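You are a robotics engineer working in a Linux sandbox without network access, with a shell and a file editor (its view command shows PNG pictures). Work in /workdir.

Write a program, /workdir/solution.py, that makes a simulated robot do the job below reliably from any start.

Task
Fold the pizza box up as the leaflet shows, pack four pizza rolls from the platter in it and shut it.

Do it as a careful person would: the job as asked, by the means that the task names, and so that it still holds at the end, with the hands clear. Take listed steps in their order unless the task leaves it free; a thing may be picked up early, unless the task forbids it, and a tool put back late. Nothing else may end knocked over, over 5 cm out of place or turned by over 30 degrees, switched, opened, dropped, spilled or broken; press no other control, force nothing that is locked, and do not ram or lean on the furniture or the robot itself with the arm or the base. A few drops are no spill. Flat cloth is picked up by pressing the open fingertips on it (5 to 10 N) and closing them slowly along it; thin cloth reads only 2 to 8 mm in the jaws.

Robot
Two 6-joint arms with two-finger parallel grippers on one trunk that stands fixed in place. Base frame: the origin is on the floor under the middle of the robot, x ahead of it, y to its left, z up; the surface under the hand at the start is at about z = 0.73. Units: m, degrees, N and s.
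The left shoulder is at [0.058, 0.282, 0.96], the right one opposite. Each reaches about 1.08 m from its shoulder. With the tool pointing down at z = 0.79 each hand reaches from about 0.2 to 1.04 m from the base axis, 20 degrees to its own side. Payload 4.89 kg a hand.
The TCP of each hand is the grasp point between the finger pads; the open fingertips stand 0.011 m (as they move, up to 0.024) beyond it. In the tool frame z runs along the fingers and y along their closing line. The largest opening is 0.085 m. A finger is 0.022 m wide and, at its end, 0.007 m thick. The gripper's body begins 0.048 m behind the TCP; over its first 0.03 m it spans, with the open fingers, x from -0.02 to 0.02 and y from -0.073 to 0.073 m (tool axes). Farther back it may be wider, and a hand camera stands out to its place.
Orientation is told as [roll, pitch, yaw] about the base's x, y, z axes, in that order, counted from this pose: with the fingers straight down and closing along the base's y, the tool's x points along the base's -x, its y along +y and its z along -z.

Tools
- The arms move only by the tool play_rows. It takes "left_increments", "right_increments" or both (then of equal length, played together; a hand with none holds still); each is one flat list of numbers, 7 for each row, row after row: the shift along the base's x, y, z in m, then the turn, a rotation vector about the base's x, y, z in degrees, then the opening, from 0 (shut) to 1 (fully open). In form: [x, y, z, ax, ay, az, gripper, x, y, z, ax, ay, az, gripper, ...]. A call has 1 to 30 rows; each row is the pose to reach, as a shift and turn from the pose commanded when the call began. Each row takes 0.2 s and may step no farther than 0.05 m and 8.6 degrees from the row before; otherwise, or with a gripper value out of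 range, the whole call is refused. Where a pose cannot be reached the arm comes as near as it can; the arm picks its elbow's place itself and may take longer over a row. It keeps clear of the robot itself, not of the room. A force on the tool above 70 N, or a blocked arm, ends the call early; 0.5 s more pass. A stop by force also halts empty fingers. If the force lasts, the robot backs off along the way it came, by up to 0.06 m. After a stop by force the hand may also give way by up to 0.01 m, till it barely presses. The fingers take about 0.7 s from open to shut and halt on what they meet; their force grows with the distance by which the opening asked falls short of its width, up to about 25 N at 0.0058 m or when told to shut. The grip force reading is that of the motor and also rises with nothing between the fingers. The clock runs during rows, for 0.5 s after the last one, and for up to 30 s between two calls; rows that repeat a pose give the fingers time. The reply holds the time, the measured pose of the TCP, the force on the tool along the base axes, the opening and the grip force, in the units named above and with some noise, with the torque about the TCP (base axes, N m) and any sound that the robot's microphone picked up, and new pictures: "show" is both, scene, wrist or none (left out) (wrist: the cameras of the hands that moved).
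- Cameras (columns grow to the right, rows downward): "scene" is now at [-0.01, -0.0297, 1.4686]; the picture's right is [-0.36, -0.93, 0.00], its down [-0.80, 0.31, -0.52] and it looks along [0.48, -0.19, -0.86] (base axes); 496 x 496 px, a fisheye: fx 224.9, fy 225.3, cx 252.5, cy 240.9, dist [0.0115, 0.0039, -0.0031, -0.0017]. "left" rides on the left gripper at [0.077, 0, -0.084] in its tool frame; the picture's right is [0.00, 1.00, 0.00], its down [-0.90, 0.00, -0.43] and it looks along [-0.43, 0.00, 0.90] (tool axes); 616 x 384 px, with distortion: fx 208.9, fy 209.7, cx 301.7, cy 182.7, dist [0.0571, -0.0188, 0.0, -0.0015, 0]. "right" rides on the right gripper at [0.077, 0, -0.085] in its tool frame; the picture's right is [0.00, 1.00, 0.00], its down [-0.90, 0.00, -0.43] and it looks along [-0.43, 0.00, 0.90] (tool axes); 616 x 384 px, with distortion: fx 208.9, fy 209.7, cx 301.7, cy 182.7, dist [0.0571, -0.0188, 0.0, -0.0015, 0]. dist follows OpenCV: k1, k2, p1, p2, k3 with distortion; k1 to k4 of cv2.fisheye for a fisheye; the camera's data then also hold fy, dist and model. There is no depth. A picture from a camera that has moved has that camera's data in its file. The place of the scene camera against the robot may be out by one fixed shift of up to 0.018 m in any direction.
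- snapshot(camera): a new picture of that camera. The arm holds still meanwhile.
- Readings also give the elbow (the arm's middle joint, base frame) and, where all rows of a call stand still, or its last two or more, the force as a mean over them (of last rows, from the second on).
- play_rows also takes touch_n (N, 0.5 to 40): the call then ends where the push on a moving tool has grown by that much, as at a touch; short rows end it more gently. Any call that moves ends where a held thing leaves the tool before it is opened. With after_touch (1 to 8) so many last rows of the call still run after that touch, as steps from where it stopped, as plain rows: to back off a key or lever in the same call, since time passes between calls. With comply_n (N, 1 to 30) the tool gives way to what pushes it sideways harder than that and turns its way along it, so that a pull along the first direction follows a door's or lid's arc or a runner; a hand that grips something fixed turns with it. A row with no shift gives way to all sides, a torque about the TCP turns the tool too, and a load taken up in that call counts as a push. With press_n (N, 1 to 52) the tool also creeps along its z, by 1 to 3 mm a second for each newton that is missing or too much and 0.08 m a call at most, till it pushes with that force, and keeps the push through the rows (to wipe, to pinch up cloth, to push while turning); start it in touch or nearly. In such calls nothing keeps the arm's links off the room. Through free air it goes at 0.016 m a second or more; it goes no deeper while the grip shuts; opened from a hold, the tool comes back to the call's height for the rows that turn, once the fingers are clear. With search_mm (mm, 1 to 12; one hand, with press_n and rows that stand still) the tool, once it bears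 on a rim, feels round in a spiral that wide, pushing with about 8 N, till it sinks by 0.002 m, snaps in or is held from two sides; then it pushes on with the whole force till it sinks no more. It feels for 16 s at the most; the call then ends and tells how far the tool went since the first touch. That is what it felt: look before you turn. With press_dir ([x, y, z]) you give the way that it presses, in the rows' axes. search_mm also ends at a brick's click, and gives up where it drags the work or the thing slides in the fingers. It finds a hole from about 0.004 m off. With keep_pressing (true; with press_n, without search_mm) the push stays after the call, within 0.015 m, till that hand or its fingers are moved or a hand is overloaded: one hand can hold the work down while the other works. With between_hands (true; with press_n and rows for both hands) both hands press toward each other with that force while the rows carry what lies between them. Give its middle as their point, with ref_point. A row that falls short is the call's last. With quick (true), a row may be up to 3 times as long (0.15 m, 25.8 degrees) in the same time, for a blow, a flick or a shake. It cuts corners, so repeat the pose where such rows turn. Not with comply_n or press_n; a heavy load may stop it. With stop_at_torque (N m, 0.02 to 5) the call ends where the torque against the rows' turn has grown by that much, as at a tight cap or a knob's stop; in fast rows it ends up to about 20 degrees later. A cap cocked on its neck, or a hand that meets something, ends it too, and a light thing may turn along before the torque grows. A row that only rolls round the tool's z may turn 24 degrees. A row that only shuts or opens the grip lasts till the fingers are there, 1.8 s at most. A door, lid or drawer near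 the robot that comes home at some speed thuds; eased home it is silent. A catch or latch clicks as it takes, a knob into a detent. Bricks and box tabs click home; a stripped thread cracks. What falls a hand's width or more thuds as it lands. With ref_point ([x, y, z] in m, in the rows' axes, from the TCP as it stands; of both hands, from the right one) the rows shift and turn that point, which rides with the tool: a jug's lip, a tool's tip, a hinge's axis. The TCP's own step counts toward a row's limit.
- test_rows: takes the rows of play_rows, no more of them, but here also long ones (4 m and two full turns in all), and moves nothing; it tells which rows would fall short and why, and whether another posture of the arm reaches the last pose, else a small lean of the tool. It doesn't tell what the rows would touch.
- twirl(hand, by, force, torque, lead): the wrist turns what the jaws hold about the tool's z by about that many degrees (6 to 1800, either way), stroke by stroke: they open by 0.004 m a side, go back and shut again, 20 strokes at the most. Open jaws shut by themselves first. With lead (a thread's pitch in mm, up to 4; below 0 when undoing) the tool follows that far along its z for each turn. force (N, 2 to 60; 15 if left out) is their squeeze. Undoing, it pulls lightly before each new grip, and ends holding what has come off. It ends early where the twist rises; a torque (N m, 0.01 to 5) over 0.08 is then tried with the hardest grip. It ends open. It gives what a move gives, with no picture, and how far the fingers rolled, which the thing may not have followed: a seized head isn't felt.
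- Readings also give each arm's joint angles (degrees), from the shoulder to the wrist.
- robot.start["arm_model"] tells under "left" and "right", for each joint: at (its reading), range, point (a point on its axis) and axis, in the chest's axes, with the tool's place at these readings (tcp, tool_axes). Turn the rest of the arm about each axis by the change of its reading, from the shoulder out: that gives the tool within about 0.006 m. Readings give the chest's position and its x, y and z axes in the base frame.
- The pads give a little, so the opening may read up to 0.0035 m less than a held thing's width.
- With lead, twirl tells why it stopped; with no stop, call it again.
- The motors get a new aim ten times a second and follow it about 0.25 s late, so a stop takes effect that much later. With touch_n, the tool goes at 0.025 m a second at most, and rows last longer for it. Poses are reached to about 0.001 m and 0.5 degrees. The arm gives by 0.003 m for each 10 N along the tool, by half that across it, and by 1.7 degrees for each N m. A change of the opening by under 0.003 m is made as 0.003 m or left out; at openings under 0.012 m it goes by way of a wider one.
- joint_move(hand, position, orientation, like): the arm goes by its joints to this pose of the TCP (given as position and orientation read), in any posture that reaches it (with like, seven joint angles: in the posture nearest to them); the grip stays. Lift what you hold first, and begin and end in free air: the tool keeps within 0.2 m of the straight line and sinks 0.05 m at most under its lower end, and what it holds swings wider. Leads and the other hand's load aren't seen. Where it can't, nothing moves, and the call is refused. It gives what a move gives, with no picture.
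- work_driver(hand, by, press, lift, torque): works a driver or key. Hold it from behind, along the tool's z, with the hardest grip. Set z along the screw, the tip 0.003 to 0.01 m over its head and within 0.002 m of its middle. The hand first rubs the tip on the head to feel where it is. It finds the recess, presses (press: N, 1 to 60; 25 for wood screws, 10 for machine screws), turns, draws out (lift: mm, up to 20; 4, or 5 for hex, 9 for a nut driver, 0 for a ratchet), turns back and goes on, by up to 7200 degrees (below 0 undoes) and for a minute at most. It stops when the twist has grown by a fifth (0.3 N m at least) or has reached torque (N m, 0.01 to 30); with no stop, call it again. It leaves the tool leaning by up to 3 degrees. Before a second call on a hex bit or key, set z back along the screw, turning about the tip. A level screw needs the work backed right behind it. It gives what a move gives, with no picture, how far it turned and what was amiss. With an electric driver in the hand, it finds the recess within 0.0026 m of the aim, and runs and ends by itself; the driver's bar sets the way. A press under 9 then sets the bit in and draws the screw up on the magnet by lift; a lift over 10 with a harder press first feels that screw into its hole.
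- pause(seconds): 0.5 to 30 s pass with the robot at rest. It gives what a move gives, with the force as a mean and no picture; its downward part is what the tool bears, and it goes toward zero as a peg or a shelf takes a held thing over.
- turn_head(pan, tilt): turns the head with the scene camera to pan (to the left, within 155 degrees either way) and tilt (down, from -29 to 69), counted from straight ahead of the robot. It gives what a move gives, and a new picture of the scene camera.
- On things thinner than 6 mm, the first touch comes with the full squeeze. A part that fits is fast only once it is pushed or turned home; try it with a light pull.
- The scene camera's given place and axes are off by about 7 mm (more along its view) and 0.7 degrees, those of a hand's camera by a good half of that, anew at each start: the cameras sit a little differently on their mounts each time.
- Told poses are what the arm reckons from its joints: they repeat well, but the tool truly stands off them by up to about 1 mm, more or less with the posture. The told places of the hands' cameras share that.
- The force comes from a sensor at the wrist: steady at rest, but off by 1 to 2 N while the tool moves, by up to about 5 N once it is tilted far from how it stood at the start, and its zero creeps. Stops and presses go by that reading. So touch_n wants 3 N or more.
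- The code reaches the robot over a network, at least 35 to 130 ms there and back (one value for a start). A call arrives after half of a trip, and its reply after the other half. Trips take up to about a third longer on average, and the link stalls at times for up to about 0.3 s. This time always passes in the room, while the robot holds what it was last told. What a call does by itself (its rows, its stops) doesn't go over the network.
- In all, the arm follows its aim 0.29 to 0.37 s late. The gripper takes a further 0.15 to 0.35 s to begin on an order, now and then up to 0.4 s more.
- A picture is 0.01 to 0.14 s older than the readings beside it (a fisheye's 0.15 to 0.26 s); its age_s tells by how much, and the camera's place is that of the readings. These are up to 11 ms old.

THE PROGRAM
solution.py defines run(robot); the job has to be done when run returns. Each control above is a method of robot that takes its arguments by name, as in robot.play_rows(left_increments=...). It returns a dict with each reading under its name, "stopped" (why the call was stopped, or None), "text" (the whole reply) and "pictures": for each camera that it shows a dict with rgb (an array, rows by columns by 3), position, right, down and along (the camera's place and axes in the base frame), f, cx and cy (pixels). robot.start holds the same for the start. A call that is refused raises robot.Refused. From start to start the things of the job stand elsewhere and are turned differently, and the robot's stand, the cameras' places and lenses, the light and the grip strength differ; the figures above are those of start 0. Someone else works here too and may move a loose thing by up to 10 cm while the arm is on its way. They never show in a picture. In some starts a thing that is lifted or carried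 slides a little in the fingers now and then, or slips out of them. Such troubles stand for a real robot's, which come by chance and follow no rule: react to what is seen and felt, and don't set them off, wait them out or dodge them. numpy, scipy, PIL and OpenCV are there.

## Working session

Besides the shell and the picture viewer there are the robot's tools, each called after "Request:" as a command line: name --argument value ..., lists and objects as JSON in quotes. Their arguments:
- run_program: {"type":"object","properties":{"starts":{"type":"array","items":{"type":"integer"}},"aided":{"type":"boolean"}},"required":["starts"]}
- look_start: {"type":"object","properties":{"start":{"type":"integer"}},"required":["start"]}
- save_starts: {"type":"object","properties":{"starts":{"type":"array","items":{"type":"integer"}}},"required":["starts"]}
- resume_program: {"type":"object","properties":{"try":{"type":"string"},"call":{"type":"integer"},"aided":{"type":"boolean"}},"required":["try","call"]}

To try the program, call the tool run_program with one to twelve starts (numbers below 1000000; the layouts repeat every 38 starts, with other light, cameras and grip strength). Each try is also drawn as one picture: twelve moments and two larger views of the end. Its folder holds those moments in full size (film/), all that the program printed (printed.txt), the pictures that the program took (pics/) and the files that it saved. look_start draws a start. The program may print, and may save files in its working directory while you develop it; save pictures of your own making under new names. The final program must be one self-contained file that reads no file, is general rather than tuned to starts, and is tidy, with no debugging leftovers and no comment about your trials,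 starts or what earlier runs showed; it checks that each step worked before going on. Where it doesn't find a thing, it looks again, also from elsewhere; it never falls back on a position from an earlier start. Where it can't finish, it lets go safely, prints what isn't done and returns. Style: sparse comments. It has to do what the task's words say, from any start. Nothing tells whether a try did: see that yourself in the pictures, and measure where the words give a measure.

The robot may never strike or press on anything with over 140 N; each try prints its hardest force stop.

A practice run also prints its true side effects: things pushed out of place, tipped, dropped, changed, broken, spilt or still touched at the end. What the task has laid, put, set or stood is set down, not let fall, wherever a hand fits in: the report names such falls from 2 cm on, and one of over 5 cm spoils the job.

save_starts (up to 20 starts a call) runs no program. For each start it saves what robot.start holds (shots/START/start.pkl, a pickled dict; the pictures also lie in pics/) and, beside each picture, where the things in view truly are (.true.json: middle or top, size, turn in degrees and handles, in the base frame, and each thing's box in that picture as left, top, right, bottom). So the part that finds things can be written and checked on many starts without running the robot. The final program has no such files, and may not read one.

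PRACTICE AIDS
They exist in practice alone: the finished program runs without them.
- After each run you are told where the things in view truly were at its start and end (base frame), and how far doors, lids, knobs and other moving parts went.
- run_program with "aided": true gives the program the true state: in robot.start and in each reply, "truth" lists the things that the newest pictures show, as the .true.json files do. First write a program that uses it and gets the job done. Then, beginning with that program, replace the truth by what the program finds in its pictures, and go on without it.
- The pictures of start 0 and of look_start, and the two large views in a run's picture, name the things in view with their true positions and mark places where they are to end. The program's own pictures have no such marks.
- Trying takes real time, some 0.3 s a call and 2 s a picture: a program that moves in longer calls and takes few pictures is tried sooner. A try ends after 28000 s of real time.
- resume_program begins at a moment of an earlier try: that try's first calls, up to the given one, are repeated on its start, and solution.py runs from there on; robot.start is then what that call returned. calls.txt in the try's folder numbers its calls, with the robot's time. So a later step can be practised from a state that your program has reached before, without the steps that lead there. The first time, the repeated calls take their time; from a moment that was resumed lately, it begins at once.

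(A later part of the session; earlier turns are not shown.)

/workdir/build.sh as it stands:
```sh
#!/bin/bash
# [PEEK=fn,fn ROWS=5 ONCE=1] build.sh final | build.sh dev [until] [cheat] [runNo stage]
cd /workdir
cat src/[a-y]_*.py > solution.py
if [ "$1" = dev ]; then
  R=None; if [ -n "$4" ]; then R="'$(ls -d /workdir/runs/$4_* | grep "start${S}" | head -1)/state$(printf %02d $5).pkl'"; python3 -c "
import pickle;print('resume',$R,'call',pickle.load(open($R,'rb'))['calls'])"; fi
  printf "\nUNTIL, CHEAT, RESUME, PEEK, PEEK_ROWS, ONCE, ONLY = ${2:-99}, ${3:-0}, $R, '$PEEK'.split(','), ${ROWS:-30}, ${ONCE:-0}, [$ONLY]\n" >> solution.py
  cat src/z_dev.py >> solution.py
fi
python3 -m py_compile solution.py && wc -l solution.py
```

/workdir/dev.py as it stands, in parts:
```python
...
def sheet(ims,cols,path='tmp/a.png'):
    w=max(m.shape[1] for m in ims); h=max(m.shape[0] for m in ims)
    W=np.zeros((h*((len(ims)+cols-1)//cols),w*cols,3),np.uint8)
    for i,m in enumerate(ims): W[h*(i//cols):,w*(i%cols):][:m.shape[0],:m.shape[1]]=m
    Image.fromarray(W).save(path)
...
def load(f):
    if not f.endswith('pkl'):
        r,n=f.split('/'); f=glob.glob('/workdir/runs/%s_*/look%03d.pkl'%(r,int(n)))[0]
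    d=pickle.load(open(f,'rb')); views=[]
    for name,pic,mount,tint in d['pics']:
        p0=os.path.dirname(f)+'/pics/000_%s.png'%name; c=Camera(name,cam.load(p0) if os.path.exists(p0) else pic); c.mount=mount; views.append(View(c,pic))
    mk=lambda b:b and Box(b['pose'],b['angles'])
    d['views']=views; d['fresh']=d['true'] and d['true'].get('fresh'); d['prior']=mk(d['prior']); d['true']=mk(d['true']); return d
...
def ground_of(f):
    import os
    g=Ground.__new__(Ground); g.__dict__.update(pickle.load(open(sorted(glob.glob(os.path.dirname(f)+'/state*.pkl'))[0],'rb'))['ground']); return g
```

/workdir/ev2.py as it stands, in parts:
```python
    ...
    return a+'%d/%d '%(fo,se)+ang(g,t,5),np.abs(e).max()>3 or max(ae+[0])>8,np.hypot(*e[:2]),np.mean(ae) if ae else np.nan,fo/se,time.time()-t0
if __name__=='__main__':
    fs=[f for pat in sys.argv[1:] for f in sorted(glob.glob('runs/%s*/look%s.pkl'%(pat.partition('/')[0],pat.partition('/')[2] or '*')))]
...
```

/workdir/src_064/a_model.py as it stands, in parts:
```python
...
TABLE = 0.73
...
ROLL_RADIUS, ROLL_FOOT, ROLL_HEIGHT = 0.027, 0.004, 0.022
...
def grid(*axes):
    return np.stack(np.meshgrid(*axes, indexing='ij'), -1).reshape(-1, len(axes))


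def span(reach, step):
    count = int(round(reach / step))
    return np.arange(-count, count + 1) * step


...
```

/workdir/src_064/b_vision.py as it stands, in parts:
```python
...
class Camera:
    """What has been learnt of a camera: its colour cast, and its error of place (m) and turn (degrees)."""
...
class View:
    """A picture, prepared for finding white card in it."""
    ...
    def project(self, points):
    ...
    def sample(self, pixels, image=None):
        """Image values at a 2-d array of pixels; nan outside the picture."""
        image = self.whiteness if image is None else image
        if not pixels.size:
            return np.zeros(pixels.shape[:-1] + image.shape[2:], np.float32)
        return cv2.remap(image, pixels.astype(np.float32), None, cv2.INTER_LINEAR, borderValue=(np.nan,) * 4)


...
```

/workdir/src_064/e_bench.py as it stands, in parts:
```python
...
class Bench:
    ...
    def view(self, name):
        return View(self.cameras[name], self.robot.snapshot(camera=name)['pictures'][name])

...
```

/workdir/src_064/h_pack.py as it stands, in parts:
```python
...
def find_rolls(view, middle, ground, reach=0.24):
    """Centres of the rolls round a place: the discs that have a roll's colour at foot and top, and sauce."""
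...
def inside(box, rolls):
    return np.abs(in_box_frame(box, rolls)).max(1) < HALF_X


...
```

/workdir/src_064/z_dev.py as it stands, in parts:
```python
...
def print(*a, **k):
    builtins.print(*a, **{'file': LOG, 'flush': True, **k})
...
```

```bash
cd /workdir && sed -n 1,135p src/b_vision.py; cat dev.py | head -60; cat ed.py; for r in 059 061 062 063; do ls runs/${r}_*/roll*.pkl | wc -l; done; cat runs/065_start279/pics/339_left.json | head -50 | tr -d ' \n'
```

```text
# ---------------------------------------------------------------- seeing

def is_wood(rgb, level):
    r, g, b = np.moveaxis(rgb, -1, 0)
    return (r > 0.3 * level) & (r - b > 0.23 * r) & (g - b > 0.33 * (r - b)) & (g - b < 0.9 * (r - b))


def like_a_roll(rgb, level):
    """1 for sauce, less for crust and for wood, 0 for card and platter."""
    r, g, b = np.moveaxis(rgb, -1, 0)
    redness = np.interp(g / (r + 1) - 0.17 * r / level, [0.5, 0.6], [1, 0.4])
    return np.float32(redness * (r - b > np.maximum(0.3 * r, 0.035 * level)))


def is_blue(rgb, level):
    r, g, b = np.moveaxis(rgb, -1, 0)
    return (b > 0.3 * level) & (b - r > 0.17 * b) & (g > r)


class Camera:
    """What has been learnt of a camera: its colour cast, and its error of place (m) and turn (degrees)."""

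    def __init__(self, name, picture):
        self.name, self.mount, self.tint = name, np.zeros(6), np.ones(3, np.float32)
        rgb = picture['rgb'][::3, ::3].reshape(-1, 3).astype(np.float32)
        rgb = rgb[(rgb.max(1) < 245) & (rgb.min(1) > 35)]
        for tolerance in (0.3, 0.2, 0.12):
            greys = rgb[np.ptp(rgb / self.tint, axis=1) < tolerance * rgb.max(1)]
            if len(greys) > 100:
                self.tint = np.median(greys / greys.mean(1, keepdims=True), 0)


class View:
    """A picture, prepared for finding white card in it."""

    def __init__(self, camera, picture):
        self.name, self.mount, self.picture = camera.name, camera.mount, picture
        rgb = cv2.GaussianBlur(picture['rgb'].astype(np.float32), (0, 0), 0.6)
        self.rgb = np.minimum(rgb / camera.tint, 255 / camera.tint.max())
        high, low = self.rgb.max(2), self.rgb.min(2)
        self.level = level = np.percentile(high, 95)
        dark = (high < 0.24 * level).astype(np.uint8)
        dark = cv2.morphologyEx(dark, cv2.MORPH_OPEN, np.ones((5, 5), np.uint8))
        self.hidden = cv2.dilate(dark, np.ones((7, 7), np.uint8)) > 0
        self.whiteness = np.where(self.hidden, np.nan, low / (high + 0.17 * level)).astype(np.float32)

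    def camera(self):
        axes = np.array([self.picture[k] for k in ('right', 'down', 'along')], float).T
        return np.array(self.picture['position']) + axes @ self.mount[:3], axes @ turn(self.mount[3:], 1.0)

    def project(self, points):
        origin, axes = self.camera()
        x, y, z = np.moveaxis((points - origin) @ axes, -1, 0)
        k = self.picture['dist']
        if self.picture['model'] == 'fisheye':
            radius = np.hypot(x, y) + 1e-12
            angle = np.arctan2(radius, z)
            a = angle * angle
            scale = angle * (1 + a * (k[0] + a * (k[1] + a * (k[2] + a * k[3])))) / radius
            x, y = x * scale, y * scale
        else:
            z = np.maximum(z, 1e-4)
            x, y = x / z, y / z
            r = np.minimum(x * x + y * y, 3.6)
            scale = 1 + r * (k[0] + r * (k[1] + r * k[4]))
            x, y = (x * scale + 2 * k[2] * x * y + k[3] * (r + 2 * x * x),
                    y * scale + 2 * k[3] * x * y + k[2] * (r + 2 * y * y))
        pixels = np.stack([self.picture['cx'] + self.picture['f'] * x, self.picture['cy'] + self.picture['fy'] * y], -1)
        return np.clip(pixels, -1e4, 1e4)

    def sample(self, pixels, image=None):
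        """Image values at a 2-d array of pixels; nan outside the picture."""
        image = self.whiteness if image is None else image
        if not pixels.size:
            return np.zeros(pixels.shape[:-1] + image.shape[2:], np.float32)
        return cv2.remap(image, pixels.astype(np.float32), None, cv2.INTER_LINEAR, borderValue=(np.nan,) * 4)


class Outline:
    """The points of a box at which a view should show a white face ending, or passing behind a darker one.

    Offsets from them count in pixels, or in 0.8 mm where the card is so near that this is more.
    """

    def __init__(self, view, box, names=PANELS):
        self.view = view
        frames = box.frames()
        origin, _ = view.camera()
        self.names = list(names)
        parts = []
        for index, name in enumerate(self.names):
            panel, (rotation, shift) = PANELS[name], frames[name]
            eye = (origin - shift) @ rotation
            cut = (((eye - panel.rim) * panel.rim_normals).sum(1) > 0) & (rotation[2, 2] < 0.9)
            rim, normals = (np.vstack([values, values[cut]]) for values in (panel.rim, panel.rim_normals))
            near = np.arange(len(rim)) < len(panel.rim)
            rim[:, 2] = CARD * (near == (eye[2] > CARD / 2))
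            parts.append((rim, rim @ rotation.T + shift, np.cross(Z, normals) @ rotation.T, normals @ rotation.T,
                          np.tile(rotation[:, 2] * np.sign(eye[2]), (len(rim), 1)), np.full(len(rim), index), near))
        local, world, tangents, outward, facing, owner, near = map(np.concatenate, zip(*parts))
        distance = np.linalg.norm(world - origin, axis=1)
        rays = (world - origin) / distance[:, None]
        across = unit(np.cross(rays, tangents))
        across *= np.sign((across * outward).sum(1, keepdims=True))
        grain = np.maximum(1, 0.0008 * view.picture['f'] / distance)[:, None]
        offsets = np.array([-2.2, -0.2, 0.5, 1.5, 6.0])[:, None, None] * grain / view.picture['f']
        probes = rays + offsets * across
        depth, light = (a.reshape(5, -1) for a in cast(frames, origin, probes.reshape(-1, 3)))
        inside, outside = light[:2].min(0), light[2:4].max(0)
        apart = depth[3] > distance + 0.004
        behind = ((origin + probes[4] * np.minimum(depth[4], 9)[:, None] - world) * facing).sum(1) < -0.002
        hides = (light[2:4].min(0) > 0) & (outside + light[4] == 2 * LIT) & (light[:2].max(0) < LIT) & behind
        keep = (near & (inside > outside) & ((outside == 0) | apart) | hides) & (depth[1] > distance - 0.005)
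        across[hides] *= -1
        inside, outside = np.where(hides, LIT, inside), np.where(hides, light[:2].max(0), outside)
        self.local, self.owner, self.world = local[keep], owner[keep], world[keep]
        self.across, self.free = across[keep], (outside + light[4] == 0)[keep]
        self.certainty = np.where(inside - outside == LIT, 1.0, 0.35)[keep]
        self.pixels = view.project(self.world)
        along = unit(view.project(self.world + tangents[keep] * 1e-4) - self.pixels)
        self.normals = along[:, ::-1] * [1, -1]
        beside = view.project(self.world + self.across * 1e-4) - self.pixels
        self.normals *= np.sign((self.normals * beside).sum(1, keepdims=True)) * grain[keep]

    def moved(self, frames):
        """How far along their normals the points lie elsewhere with these frames."""
        rotations = np.array([frames[name][0] for name in self.names])[self.owner]
        shifts = np.array([frames[name][1] for name in self.names])[self.owner]
        world = np.einsum('nij,nj->ni', rotations, self.local) + shifts
        return ((self.view.project(world) - self.pixels) * self.normals).sum(1) / ((self.normals ** 2).sum(1) + 1e-9)

    def match(self, reach):
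        """Offset to the best step from white within reach; nan where there is none."""
# dev helpers: loads the src parts as one module
import glob, numpy as np, cv2, json, pickle
from PIL import Image
src=''.join(open(f).read() for f in sorted(glob.glob('/workdir/src/[a-y]_*.py')))
exec(compile(src,'src','exec'))
np.set_printoptions(precision=4,suppress=True,linewidth=200)
import cam,os
def overlay(view,box,scale=2,reach=3):
    im=cv2.resize(view.picture['rgb'],None,fx=scale,fy=scale,interpolation=cv2.INTER_CUBIC)
    o=Outline(view,box); m=o.match(reach)
    for p,d,s in zip(o.pixels,m,o.seen):
        c=(0,200,0) if abs(d)<1.2 else (255,0,0) if s else (80,80,255)
        cv2.circle(im,tuple(int(x) for x in ((p+.5)*scale-.5)*16),int(16*1.3),c,-1,cv2.LINE_AA,4)
    return im if view.name=='scene' else im[::-1,::-1]
def sheet(ims,cols,path='tmp/a.png'):
    w=max(m.shape[1] for m in ims); h=max(m.shape[0] for m in ims)
    W=np.zeros((h*((len(ims)+cols-1)//cols),w*cols,3),np.uint8)
    for i,m in enumerate(ims): W[h*(i//cols):,w*(i%cols):][:m.shape[0],:m.shape[1]]=m
    Image.fromarray(W).save(path)
def truepose(T):
    b=T['pizza box']; yaw=b['yaw']
    K={'back wall':(0,.0915),'front wall':(0,-.0915),'left side':(-.0865,0),'right side':(.0865,0),'lid':(0,.1425),'lid flap':(0,.3155)}
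    A=[(0,0)];Bq=[b['centre'][:2]]
    for k,v in K.items():
        if 'pizza box '+k in T and abs(T['pizza box '+k]['pivot'][2]-.7315)<.002: A.append(v); Bq.append(T['pizza box '+k]['pivot'][:2])
    A=np.array(A,float);Bq=np.array(Bq)
    if len(A)>2:
        a=(A-A.mean(0))@[1,1j]; c=(Bq-Bq.mean(0))@[1,1j]; y2=np.degrees(np.angle((c*a.conj()).sum()))
        yaw+=np.clip(wrap(y2-yaw),-.5,.5)
    o=(Bq-A@turn(Z,yaw)[:2,:2].T).mean(0)
    return np.array([o[0],o[1],yaw])
SIDES=[("side",-1),("side",1)]
SHORT=dict(zip(['back',('ear',-1,1),('ear',1,1),('ear',-1,-1),('ear',1,-1),'lid',('wing',-1),('wing',1),('side',-1),('side',1),'flap','inner','top','front','base'],'BW LBE RBE LFE RFE LID LW RW LS RS FL IW WT FW TILT'.split()))
LONG={v:k for k,v in SHORT.items()}
def load(f):
    if not f.endswith('pkl'):
        r,n=f.split('/'); f=glob.glob('/workdir/runs/%s_*/look%03d.pkl'%(r,int(n)))[0]
    d=pickle.load(open(f,'rb')); views=[]
    for name,pic,mount,tint in d['pics']:
        p0=os.path.dirname(f)+'/pics/000_%s.png'%name; c=Camera(name,cam.load(p0) if os.path.exists(p0) else pic); c.mount=mount; views.append(View(c,pic))
    mk=lambda b:b and Box(b['pose'],b['angles'])
    d['views']=views; d['fresh']=d['true'] and d['true'].get('fresh'); d['prior']=mk(d['prior']); d['true']=mk(d['true']); return d
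def ang(b,ref=None,thr=3): return ' '.join('%s=%.0f'%(SHORT[n],b.angles[n])+('/%.0f'%ref.angles[n] if ref else '') for n in SHORT if abs(b.angles[n]-(ref.angles[n] if ref else 0))>thr)
def wire(view,box,scale=3,crop=None,names=None):
    im=cv2.resize(view.picture['rgb'],None,fx=scale,fy=scale,interpolation=cv2.INTER_CUBIC); fr=box.frames(); o=view.camera()[0]
    for n in names or PANELS:
        R,s=fr[n]; c=PANELS[n].corners
        for dz,col in ((0,(255,0,0)),(CARD,(0,160,255))):
            pts=np.concatenate([np.linspace(a,b,12) for a,b in zip(c,np.roll(c,-1,0))])+[0,0,dz]
            p=view.project(pts@R.T+s)
            cv2.polylines(im,[np.int32(((p+.5)*scale-.5)*16)],True,col,1,cv2.LINE_AA,4)
    im=im if view.name=='scene' else im[::-1,::-1]
    return im if crop is None else im[crop[1]*scale:crop[3]*scale,crop[0]*scale:crop[2]*scale]
def ground_of(f):
    import os
    g=Ground.__new__(Ground); g.__dict__.update(pickle.load(open(sorted(glob.glob(os.path.dirname(f)+'/state*.pkl'))[0],'rb'))['ground']); return g
def sub(f,a,b):
    f='/workdir/src/'+f; s=open(f).read(); assert s.count(a)==1,(f,a,s.count(a)); open(f,'w').write(s.replace(a,b))
def redef(f,name,text):
    import re
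    f='/workdir/src/'+f; s=open(f).read()
    m=re.search(r'^( *)(def|class) %s\b'%name,s,re.M); ind=len(m[1]); lines=s[m.start():].split('\n'); k=1
    while k<len(lines) and (not lines[k].strip() or len(lines[k])-len(lines[k].lstrip())>ind): k+=1
    while not lines[k-1].strip(): k-=1
    open(f,'w').write(s[:m.start()]+'\n'.join([text.strip('\n')]+lines[k:]))
204
168
186
183
{"position":[0.7685,-0.0269,0.9176],"right":[0.8677,0.4971,0.0054],"down":[0.4314,-0.7583,0.4888],"along":[0.2472,-0.4218,-0.8724],"f":208.9,"cx":301.7,"cy":182.7,"fy":209.7,"dist":[0.0571,-0.0188,0.0,-0.0015,0],"model":"radial","age_s":0.123}
```

```bash
cd /workdir; ./build.sh dev 99 0
```

```text
1919 solution.py
```

Request:
run_program --starts '[279,240]' --aided true

```text
start 279: the program ran to its end; ended at 754 s after 377 calls; force stops 0; side effects: none; picture: runs/066_start279/film.png
truly, at the start (base frame, m): pizza box middle [0.632, -0.299, 0.731], turned 123.0 degrees; pizza roll middle [0.827, -0.013, 0.745], turned 118.0 degrees; pizza box inside top [0.631, -0.3, 0.733], turned 123.0 degrees; pizza roll middle [0.896, -0.074, 0.745], turned -102.0 degrees; pizza roll middle [0.951, -0.011, 0.745], turned -172.0 degrees; pizza roll middle [0.883, 0.05, 0.745], turned 48.0 degrees; pizza box back wall middle [0.534, -0.363, 0.731], turned to -0.0 degrees (shut 90.0, open 0.0); pizza box right back ear middle [0.473, -0.269, 0.731], turned to 0.0 degrees (shut 90.0, open 0.0); pizza box lid middle [0.44, -0.424, 0.731], turned to 0.0 degrees (shut 90.0, open 0.0); pizza box right lid wing middle [0.382, -0.34, 0.731], turned to 0.0 degrees (shut 90.0, open 0.0); pizza box right side middle [0.571, -0.205, 0.731], turned to 0.0 degrees (shut 90.0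, open 0.0); pizza box left back ear middle [0.595, -0.457, 0.731], turned to 0.0 degrees (shut 90.0, open 0.0); pizza box left lid wing middle [0.493, -0.511, 0.731], turned to 0.0 degrees (shut 90.0, open 0.0); pizza box left side middle [0.693, -0.393, 0.731], turned to 0.0 degrees (shut 90.0, open 0.0); pizza box lid flap middle [0.35, -0.483, 0.731], turned to 0.0 degrees (shut 90.0, open 0.0); pizza box front wall middle [0.731, -0.236, 0.731], turned to -0.0 degrees (shut 90.0, open 0.0)
truly, at the end (base frame, m): pizza box wall top middle [0.698, -0.026, 0.783], turned to 81.4 degrees (shut 90.0, open 0.0); pizza box back wall middle [0.603, -0.179, 0.757], turned to 90.4 degrees (shut 90.0, open 0.0); pizza box front wall middle [0.7, -0.024, 0.757], turned to 89.5 degrees (shut 90.0, open 0.0); pizza box inner wall middle [0.696, -0.03, 0.758], turned to 97.7 degrees (shut 90.0, open 0.0); pizza box lid middle [0.649, -0.105, 0.781], turned to 90.9 degrees (shut 90.0, open 0.0); pizza box right lid wing middle [0.581, -0.059, 0.761], turned to 88.0 degrees (shut 90.0, open 0.0); pizza box left lid wing middle [0.721, -0.147, 0.761], turned to 88.0 degrees (shut 90.0, open 0.0); pizza box right side middle [0.578, -0.056, 0.757], turned to 89.9 degrees (shut 90.0, open 0.0); pizza box left side middle [0.725, -0.147, 0.757], turned to 89.9 degrees (shut 90.0, open 0.0); platter middle [0.889, -0.012, 0.735], turned -132.0 degrees; pizza box leaflet middle [0.922, -0.49, 0.863], turned -156.0 degrees
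truly, parts that move: pizza box back wall turns from 90 (shut) to 0 (open) degrees: -0 at the start, -0 to 90.5 on the way, 90.4 at the end; pizza box right back ear turns from 90 (shut) to 0 (open) degrees: 0 at the start, -31.4 to 151.7 on the way, 90 at the end; pizza box lid turns from 90 (shut) to 0 (open) degrees: 0 at the start, -1.2 to 90.9 on the way, 90.9 at the end; pizza box right lid wing turns from 90 (shut) to 0 (open) degrees: 0 at the start, 0 to 110 on the way, 88 at the end; pizza box right side turns from 90 (shut) to 0 (open) degrees: 0 at the start, 0 to 147.6 on the way, 89.9 at the end; pizza box left back ear turns from 90 (shut) to 0 (open) degrees: 0 at the start, -37.5 to 150.5 on the way, 90 at the end; pizza box left lid wing turns from 90 (shut) to 0 (open) degrees: 0 at the start, 0 to 114.8 on the way, 88 at the end; pizza box left side turns from 90 (shut) to 0 (open) degrees: 0 at the start, 0 to 149.1 on the way, 89.9 at the end
ALL DONE

start 240: the program ran to its end; ended at 696 s after 365 calls; force stops 0; side effects: none; picture: runs/066_start240/film.png
truly, at the start (base frame, m): pizza box middle [0.435, 0.255, 0.731], turned -169.0 degrees; pizza roll middle [0.507, 0.668, 0.745], turned 93.0 degrees; pizza box inside top [0.435, 0.254, 0.733], turned -169.0 degrees; pizza roll middle [0.599, 0.672, 0.745], turned -127.0 degrees; pizza roll middle [0.511, 0.584, 0.745], turned 163.0 degrees; pizza roll middle [0.603, 0.588, 0.745], turned -57.0 degrees; pizza box inner wall middle [0.401, 0.427, 0.731], turned to 0.0 degrees (shut 90.0, open 0.0); pizza box wall top middle [0.406, 0.399, 0.731], turned to -0.0 degrees (shut 90.0, open 0.0); pizza box front wall middle [0.412, 0.37, 0.731], turned to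 -0.0 degrees (shut 90.0, open 0.0); pizza box right front ear middle [0.302, 0.349, 0.731], turned to -0.0 degrees (shut 90.0, open 0.0); platter middle [0.555, 0.628, 0.735], turned -87.0 degrees; pizza box back wall middle [0.458, 0.14, 0.731], turned to -0.0 degrees (shut 90.0, open 0.0); pizza box left front ear middle [0.522, 0.393, 0.731], turned to -0.0 degrees (shut 90.0, open 0.0); pizza box lid middle [0.48, 0.031, 0.731], turned to 0.0 degrees (shut 90.0, open 0.0); pizza box right lid wing middle [0.381, 0.007, 0.731], turned to 0.0 degrees (shut 90.0, open 0.0); pizza box right back ear middle [0.348, 0.119, 0.731], turned to 0.0 degrees (shut 90.0, open 0.0)
truly, at the end (base frame, m): pizza box wall top middle [0.477, 0.148, 0.783], turned to 81.4 degrees (shut 90.0, open 0.0); pizza box back wall middle [0.462, -0.031, 0.757], turned to 90.5 degrees (shut 90.0, open 0.0); pizza box front wall middle [0.478, 0.151, 0.757], turned to 89.5 degrees (shut 90.0, open 0.0); pizza box inner wall middle [0.477, 0.144, 0.758], turned to 97.7 degrees (shut 90.0, open 0.0); pizza box lid middle [0.469, 0.055, 0.781], turned to 90.6 degrees (shut 90.0, open 0.0); pizza box right lid wing middle [0.387, 0.066, 0.761], turned to 87.9 degrees (shut 90.0, open 0.0); pizza box left lid wing middle [0.552, 0.051, 0.761], turned to 87.9 degrees (shut 90.0, open 0.0); pizza box right side middle [0.383, 0.067, 0.757], turned to 89.4 degrees (shut 90.0, open 0.0); pizza box left side middle [0.556, 0.052, 0.757], turned to 89.4 degrees (shut 90.0, open 0.0); pizza box leaflet middle [0.811, 0.324, 0.863], turned -102.0 degrees
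truly, parts that move: pizza box inner wall turns from 90 (shut) to 0 (open) degrees: 0 at the start, -1.4 to 108.7 on the way, 97.7 at the end; pizza box wall top turns from 90 (shut) to 0 (open) degrees: -0 at the start, -0 to 147.5 on the way, 81.4 at the end; pizza box front wall turns from 90 (shut) to 0 (open) degrees: -0 at the start, -0 to 89.9 on the way, 89.5 at the end; pizza box right front ear turns from 90 (shut) to 0 (open) degrees: -0 at the start, -37.4 to 151.9 on the way, 89.6 at the end; pizza box back wall turns from 90 (shut) to 0 (open) degrees: -0 at the start, -0 to 90.5 on the way, 90.5 at the end; pizza box left front ear turns from 90 (shut) to 0 (open) degrees: -0 at the start, -28.7 to 152.2 on the way, 89.6 at the end; pizza box lid turns from 90 (shut) to 0 (open) degrees: 0 at the start, -1.5 to 90.6 on the way, 90.6 at the end; pizza box right lid wing turns from 90 (shut) to 0 (open) degrees: 0 at the start, 0 to 113 on the way, 87.9 at the end
ALL DONE
```

```bash
cd /workdir && for s in 279 240; do echo == $s; sed -n '/^\[14\]/,/^\[15\]/p' runs/066_start$s/log.txt | cut -c1-170; done; grep -n "carry_roll\|grip_roll" runs/066_start279/moves.txt | sed -E 's/ R\(.*g[0-9.]+( |$)/ /' | cut -c1-190 | sed -n 15,45p
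```

```text
== 279
[14] #274 t559 pack the rolls [  0.648  -0.108 148.447]
  #277 t561 free_spots 219/223 err 0.7 -2.2 -0.1 0.2s
  #277 t561 free_spots
  #279 t565 look_for_rolls (-99 -175)e1 (-189 -160)e2 (-204 -243)e1 (-111 -258)e3
  #281 t567 take_roll (-99 -175)e1 (-189 -160)e2 (-112 -256)e3 (-204 -245)e3
  #295 t591 free_spots 214/221 err 0.5 -2.1 -0.2 0.1s
  #295 t591 free_spots (-30 36)e3
  #297 t595 look_for_rolls (-189 -161)e2 (-203 -243)e1 (-112 -257)e3 (-30 35)e3
  #299 t597 take_roll (-205 -244)e2 (-111 -258)e3 (-189 -161)e2
  #313 t621 free_spots 213/221 err 0.7 -1.9 -0.2 0.2s
  #313 t621 free_spots (33 37)e3 (-30 36)e3
  #315 t625 look_for_rolls (-189 -161)e2 (-203 -243)e1 (-31 35)e3
  #317 t628 take_roll (-189 -161)e2 (-203 -243)e1
  #332 t651 free_spots 205/216 err 0.6 -1.8 -0.2 LID=14/18 0.2s
  #332 t651 free_spots (33 37)e3 (-30 36)e3 (-34 -33)e4
  #334 t655 look_for_rolls (-203 -243)e1 (-31 35)e3 (-32 -23)e6
  #336 t658 take_roll (-204 -246)e3
  #350 t682 free_spots 203/213 err 0.8 -1.9 -0.2 LID=14/18 0.2s
  #350 t682 free_spots (32 36)e3 (-30 36)e3 (35 -30)e2 (-34 -33)e4
[15] #350 t682 tuck the wings in [  0.649  -0.108 147.902]
== 240
[14] #263 t507 pack the rolls [   0.468    0.054 -184.938]
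  #266 t509 free_spots 230/242 err 1.2 -1.6 0.1 0.1s
  #266 t509 free_spots
  #268 t513 look_for_rolls (18 -613)e2 (6 -532)e1 (-73 -628)e1 (-85 -544)e1
  #270 t515 take_roll (6 -532)e1 (-73 -628)e1 (18 -613)e2 (-85 -546)e3
   #279 put_roll.carry_roll stopped in row 5 (left hand): the force on the tool changed by as much as was asked; the c
  #284 t539 free_spots 230/245 err 1.1 -1.9 0.1 0.2s
  #284 t539 free_spots (-29 36)e3
  #286 t543 look_for_rolls (18 -613)e2 (-73 -627)e1 (-85 -544)e1
  #288 t546 take_roll (18 -613)e2 (-85 -546)e3 (-73 -627)e1
  #302 t569 free_spots 225/237 err 1.4 -1.6 0.1 0.2s
  #302 t569 free_spots (35 39)e4 (-29 38)e2
  #304 t574 look_for_rolls (-74 -628)e1 (-85 -544)e1
  #306 t576 take_roll (-83 -546)e4 (-74 -628)e1
   #315 put_roll.carry_roll stopped in row 5 (left hand): the force on the tool changed by as much as was asked; the c
  #320 t598 free_spots 222/236 err 1.5 -1.7 0.1 0.2s
  #320 t598 free_spots (35 39)e4 (-34 -29)e3 (-29 36)e3
  #322 t603 look_for_rolls (-74 -628)e1
  #324 t605 take_roll (-74 -630)e3
  #338 t628 free_spots 222/233 err 1.2 -1.3 0.1 0.2s
  #338 t628 free_spots (35 -27)e2 (35 39)e4 (-34 -29)e3 (-29 36)e3
[15] #338 t628 tuck the wings in [   0.469    0.053 -185.111]
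231:#320 t633 take_roll.grip_roll L(-190.1 -162.5 11.5) F(0.6 0.8 3.7) g41.5 f11.5 
232:#321 t634 grip_roll.wait L(-189.8 -162.2 11.0) F(0.7 0.6 1.0) g47.3 f3.9 
233:#322 t635 grip_roll.wait L(-189.7 -162.1 11.6) F(1.0 0.4 1.6) g48.5 f1.7 
234:#323 t637 grip_roll.wait L(-189.7 -162.1 11.6) F(0.6 0.1 1.7) g48.5 f1.8 
235:#324 t638 grip_roll.wait L(-189.7 -162.1 11.6) F(0.5 0.3 1.5) g48.5 f2.3 
236:#325 t641 put_roll.carry_roll L(-32.7 -30.1 79.4) F(-0.1 -0.3 0.1) g48.5 f1.3 
237:#326 t643 put_roll.carry_roll L(-32.8 -30.1 37.5) F(-0.1 0.2 0.9) g48.5 f2.0 
238:#327 t645 put_roll.carry_roll L(-33.3 -30.2 12.5) F(0.4 0.0 0.5) g48.5 f2.1 
246:#339 t663 take_roll.grip_roll L(-205.8 -246.1 12.2) F(0.1 0.4 0.7) g48.7 f1.9 stopped in row 1 (left hand): the held thing left the tool; the commanded pose is now the 
247:#340 t664 grip_roll.wait L(-205.8 -246.1 12.2) F(0.2 0.6 0.6) g48.5 f2.4 
248:#341 t666 grip_roll.wait L(-205.8 -246.1 12.2) F(-0.2 0.6 0.5) g48.5 f2.4 
249:#342 t667 grip_roll.wait L(-205.8 -246.1 12.2) F(-0.0 0.6 0.5) g48.5 f1.7 
250:#343 t671 put_roll.carry_roll L(33.5 -30.1 81.0) F(-0.0 -0.1 0.1) g48.5 f1.8 
251:#344 t674 put_roll.carry_roll L(33.2 -30.1 39.6) F(0.3 0.2 0.9) g48.5 f2.0 
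252:#345 t675 put_roll.carry_roll L(33.0 -30.1 14.8) F(-0.3 0.1 0.5) g48.5 f2.0 
```

```bash
cd /workdir && export OMP_NUM_THREADS=1 && cat > t36.py <<'E'
from dev import *
def pattern(view,centre,foot=ROLL_FOOT):
    steps=span(0.022,0.001)
    cells=grid(steps,steps,[0]).reshape(len(steps),len(steps),3)
    rgb=view.sample(view.project(cells+[*centre,TABLE+foot+ROLL_HEIGHT-0.002]),view.rgb)
    g=np.log(rgb[...,1]+0.05*view.level)
    m=np.linalg.norm(cells,axis=2)<0.014
    hp=cv2.GaussianBlur(g,(0,0),0.8)-cv2.GaussianBlur(g,(0,0),2.5)
    return np.mean(np.abs(hp[m])),rgb
out=[]
for f in sorted(glob.glob('runs/06[1236]_*/roll*.pkl')):
    d=load(f)
    if d['who']!='take_roll': continue
    v=d['views'][0]; R=find_rolls(v,d['middle'],ground_of(f))
    if not len(R): continue
    c=R[np.linalg.norm(R-d['middle'][:2],axis=1).argmin()]
    s,rgb=pattern(v,c); out.append((s,f,rgb))
out.sort(key=lambda t:t[0]); print(len(out),[round(float(o[0]),4) for o in out[:14]],np.median([o[0] for o in out]),[o[1] for o in out[:4]])
tiles=[o[2] for o in out[:16]]
g=ground_of('runs/066_start279/roll277.pkl'); D='runs/065_start279/pics/'
c=Camera('left',cam.load(D+'000_left.png'))
for n in (337,339,353,356,372):
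    v=View(c,cam.load(D+'%d_left.png'%n))
    for r in find_rolls(v,np.array([.78,-.08]),g):
        s,rgb=pattern(v,r); print(n,r,round(float(s),4)); tiles.append(rgb)
sheet([cv2.resize(np.uint8(np.nan_to_num(t)),None,fx=3,fy=3) for t in tiles],8)
E
python3 t36.py
```

```text
169 [0.0232, 0.024, 0.0253, 0.0263, 0.0271, 0.0281, 0.0287, 0.0287, 0.029, 0.0292, 0.03, 0.0304, 0.0315, 0.0317] 0.06812099 ['runs/063_start218/roll304.pkl', 'runs/061_start172/roll274.pkl', 'runs/063_start180/roll304.pkl', 'runs/063_start183/roll293.pkl']
337 [ 0.946 -0.008] 0.0275
337 [ 0.654 -0.15 ] 0.051
337 [ 0.812 -0.1  ] 0.0069
339 [ 0.656 -0.152] 0.0624
339 [ 0.944 -0.012] 0.0597
339 [ 0.81 -0.1 ] 0.0228
339 [ 0.606 -0.118] nan
353 [ 0.692 -0.102] 0.0082
353 [ 0.602 -0.118] 0.0525
353 [ 0.654 -0.152] 0.05
356 [ 0.946 -0.008] 0.0275
356 [ 0.688 -0.106] 0.0136
356 [ 0.654 -0.15 ] 0.053
372 [ 0.692 -0.102] 0.0076
372 [ 0.654 -0.152] 0.0441
372 [ 0.602 -0.118] 0.0522
372 [ 0.636 -0.064] 0.0531
```

View /workdir/tmp/a.png

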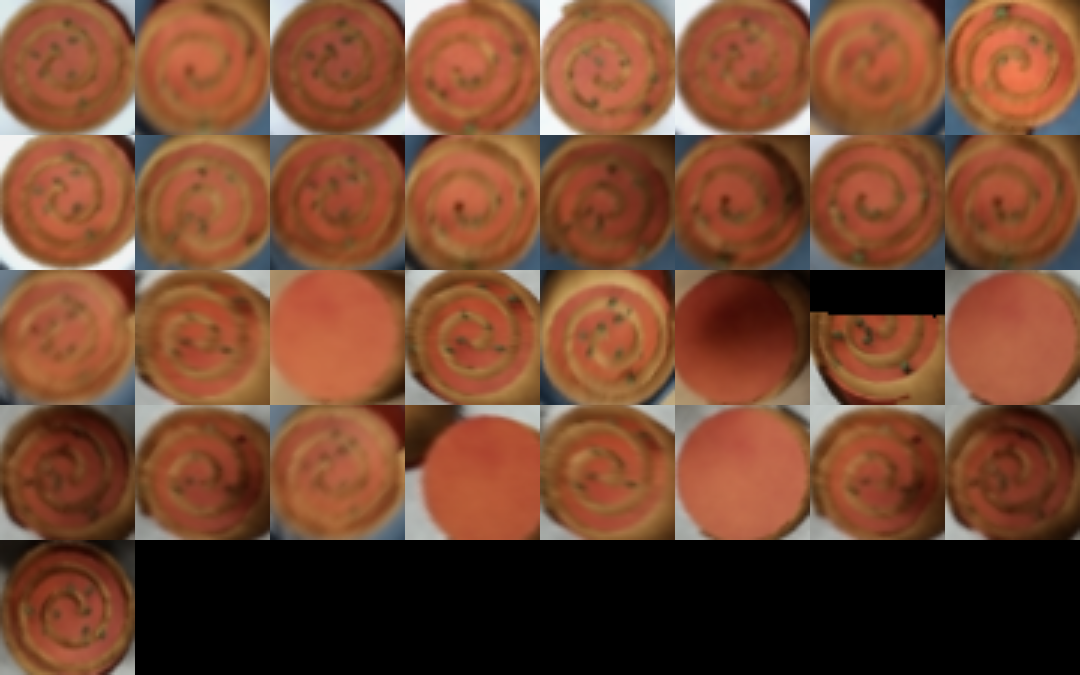

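```bash
cd /workdir && export OMP_NUM_THREADS=1 && cat > t36.py <<'E'
from dev import *
import sys
def feats(view,centre):
    steps=span(0.014,0.001)
    cells=grid(steps,steps); cells=cells[np.linalg.norm(cells,axis=1)<0.014]
    pts=np.c_[centre+cells,np.full(len(cells),TABLE+ROLL_FOOT+ROLL_HEIGHT-0.003)]
    rgb=view.sample(view.project(pts)[None],view.rgb)[0]
    if not np.isfinite(rgb).all(): return None
    A=np.polynomial.polynomial.polyvander2d(*(cells.T/0.014),(3,3))
    out=[]
    for g in (np.log(rgb[:,1]+0.05*view.level),np.log(rgb[:,1]+0.05*view.level)-np.log(rgb[:,0]+0.05*view.level),rgb[:,1]/view.level):
        r=g-A@np.linalg.lstsq(A,g,rcond=None)[0]; out.append(np.median(np.abs(r)))
    return out
if __name__=='__main__':
    up={'take_roll':[],'free_spots':[]}
    for f in sorted(glob.glob('runs/06[1236]_*/roll*.pkl')+glob.glob('runs/059_*/roll*.pkl')):
        d=load(f)
        if d['who'] not in up: continue
        v=d['views'][0]; R=find_rolls(v,d['middle'],ground_of(f))
        if not len(R): continue
        if d['who']=='take_roll': R=R[[np.linalg.norm(R-d['middle'][:2],axis=1).argmin()]]
        else: R=R[inside(d['prior'],R)]
        for c in R:
            s=feats(v,c)
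            if s: up[d['who']].append(s)
    for k,a in up.items(): print(k,len(a),'\n',np.sort(a,0)[[0,1,2,5,len(a)//2]].T)
    g=ground_of('runs/066_start279/roll277.pkl'); D='runs/065_start279/pics/'
    c=Camera('left',cam.load(D+'000_left.png'))
    for n in (337,339,353,356,372):
        v=View(c,cam.load(D+'%d_left.png'%n))
        for r in find_rolls(v,np.array([.78,-.08]),g):
            s=feats(v,r)
            if s and s[0]<.02: print(n,r,np.array(s))
E
python3 t36.py
```

```text
take_roll 233 
 [[0.0237 0.0244 0.0252 0.0282 0.071 ]
 [0.0328 0.0341 0.0345 0.0379 0.0834]
 [0.0096 0.0099 0.0101 0.0111 0.0214]]
free_spots 584 
 [[0.0226 0.0231 0.0248 0.026  0.0531]
 [0.0293 0.0294 0.0295 0.0318 0.0573]
 [0.0076 0.0078 0.0079 0.0082 0.017 ]]
337 [ 0.812 -0.1  ] [0.0092 0.0066 0.0048]
339 [ 0.81 -0.1 ] [0.0162 0.0114 0.003 ]
353 [ 0.692 -0.102] [0.0103 0.0068 0.0053]
356 [ 0.688 -0.106] [0.0107 0.0077 0.005 ]
372 [ 0.692 -0.102] [0.0102 0.0074 0.0057]
```

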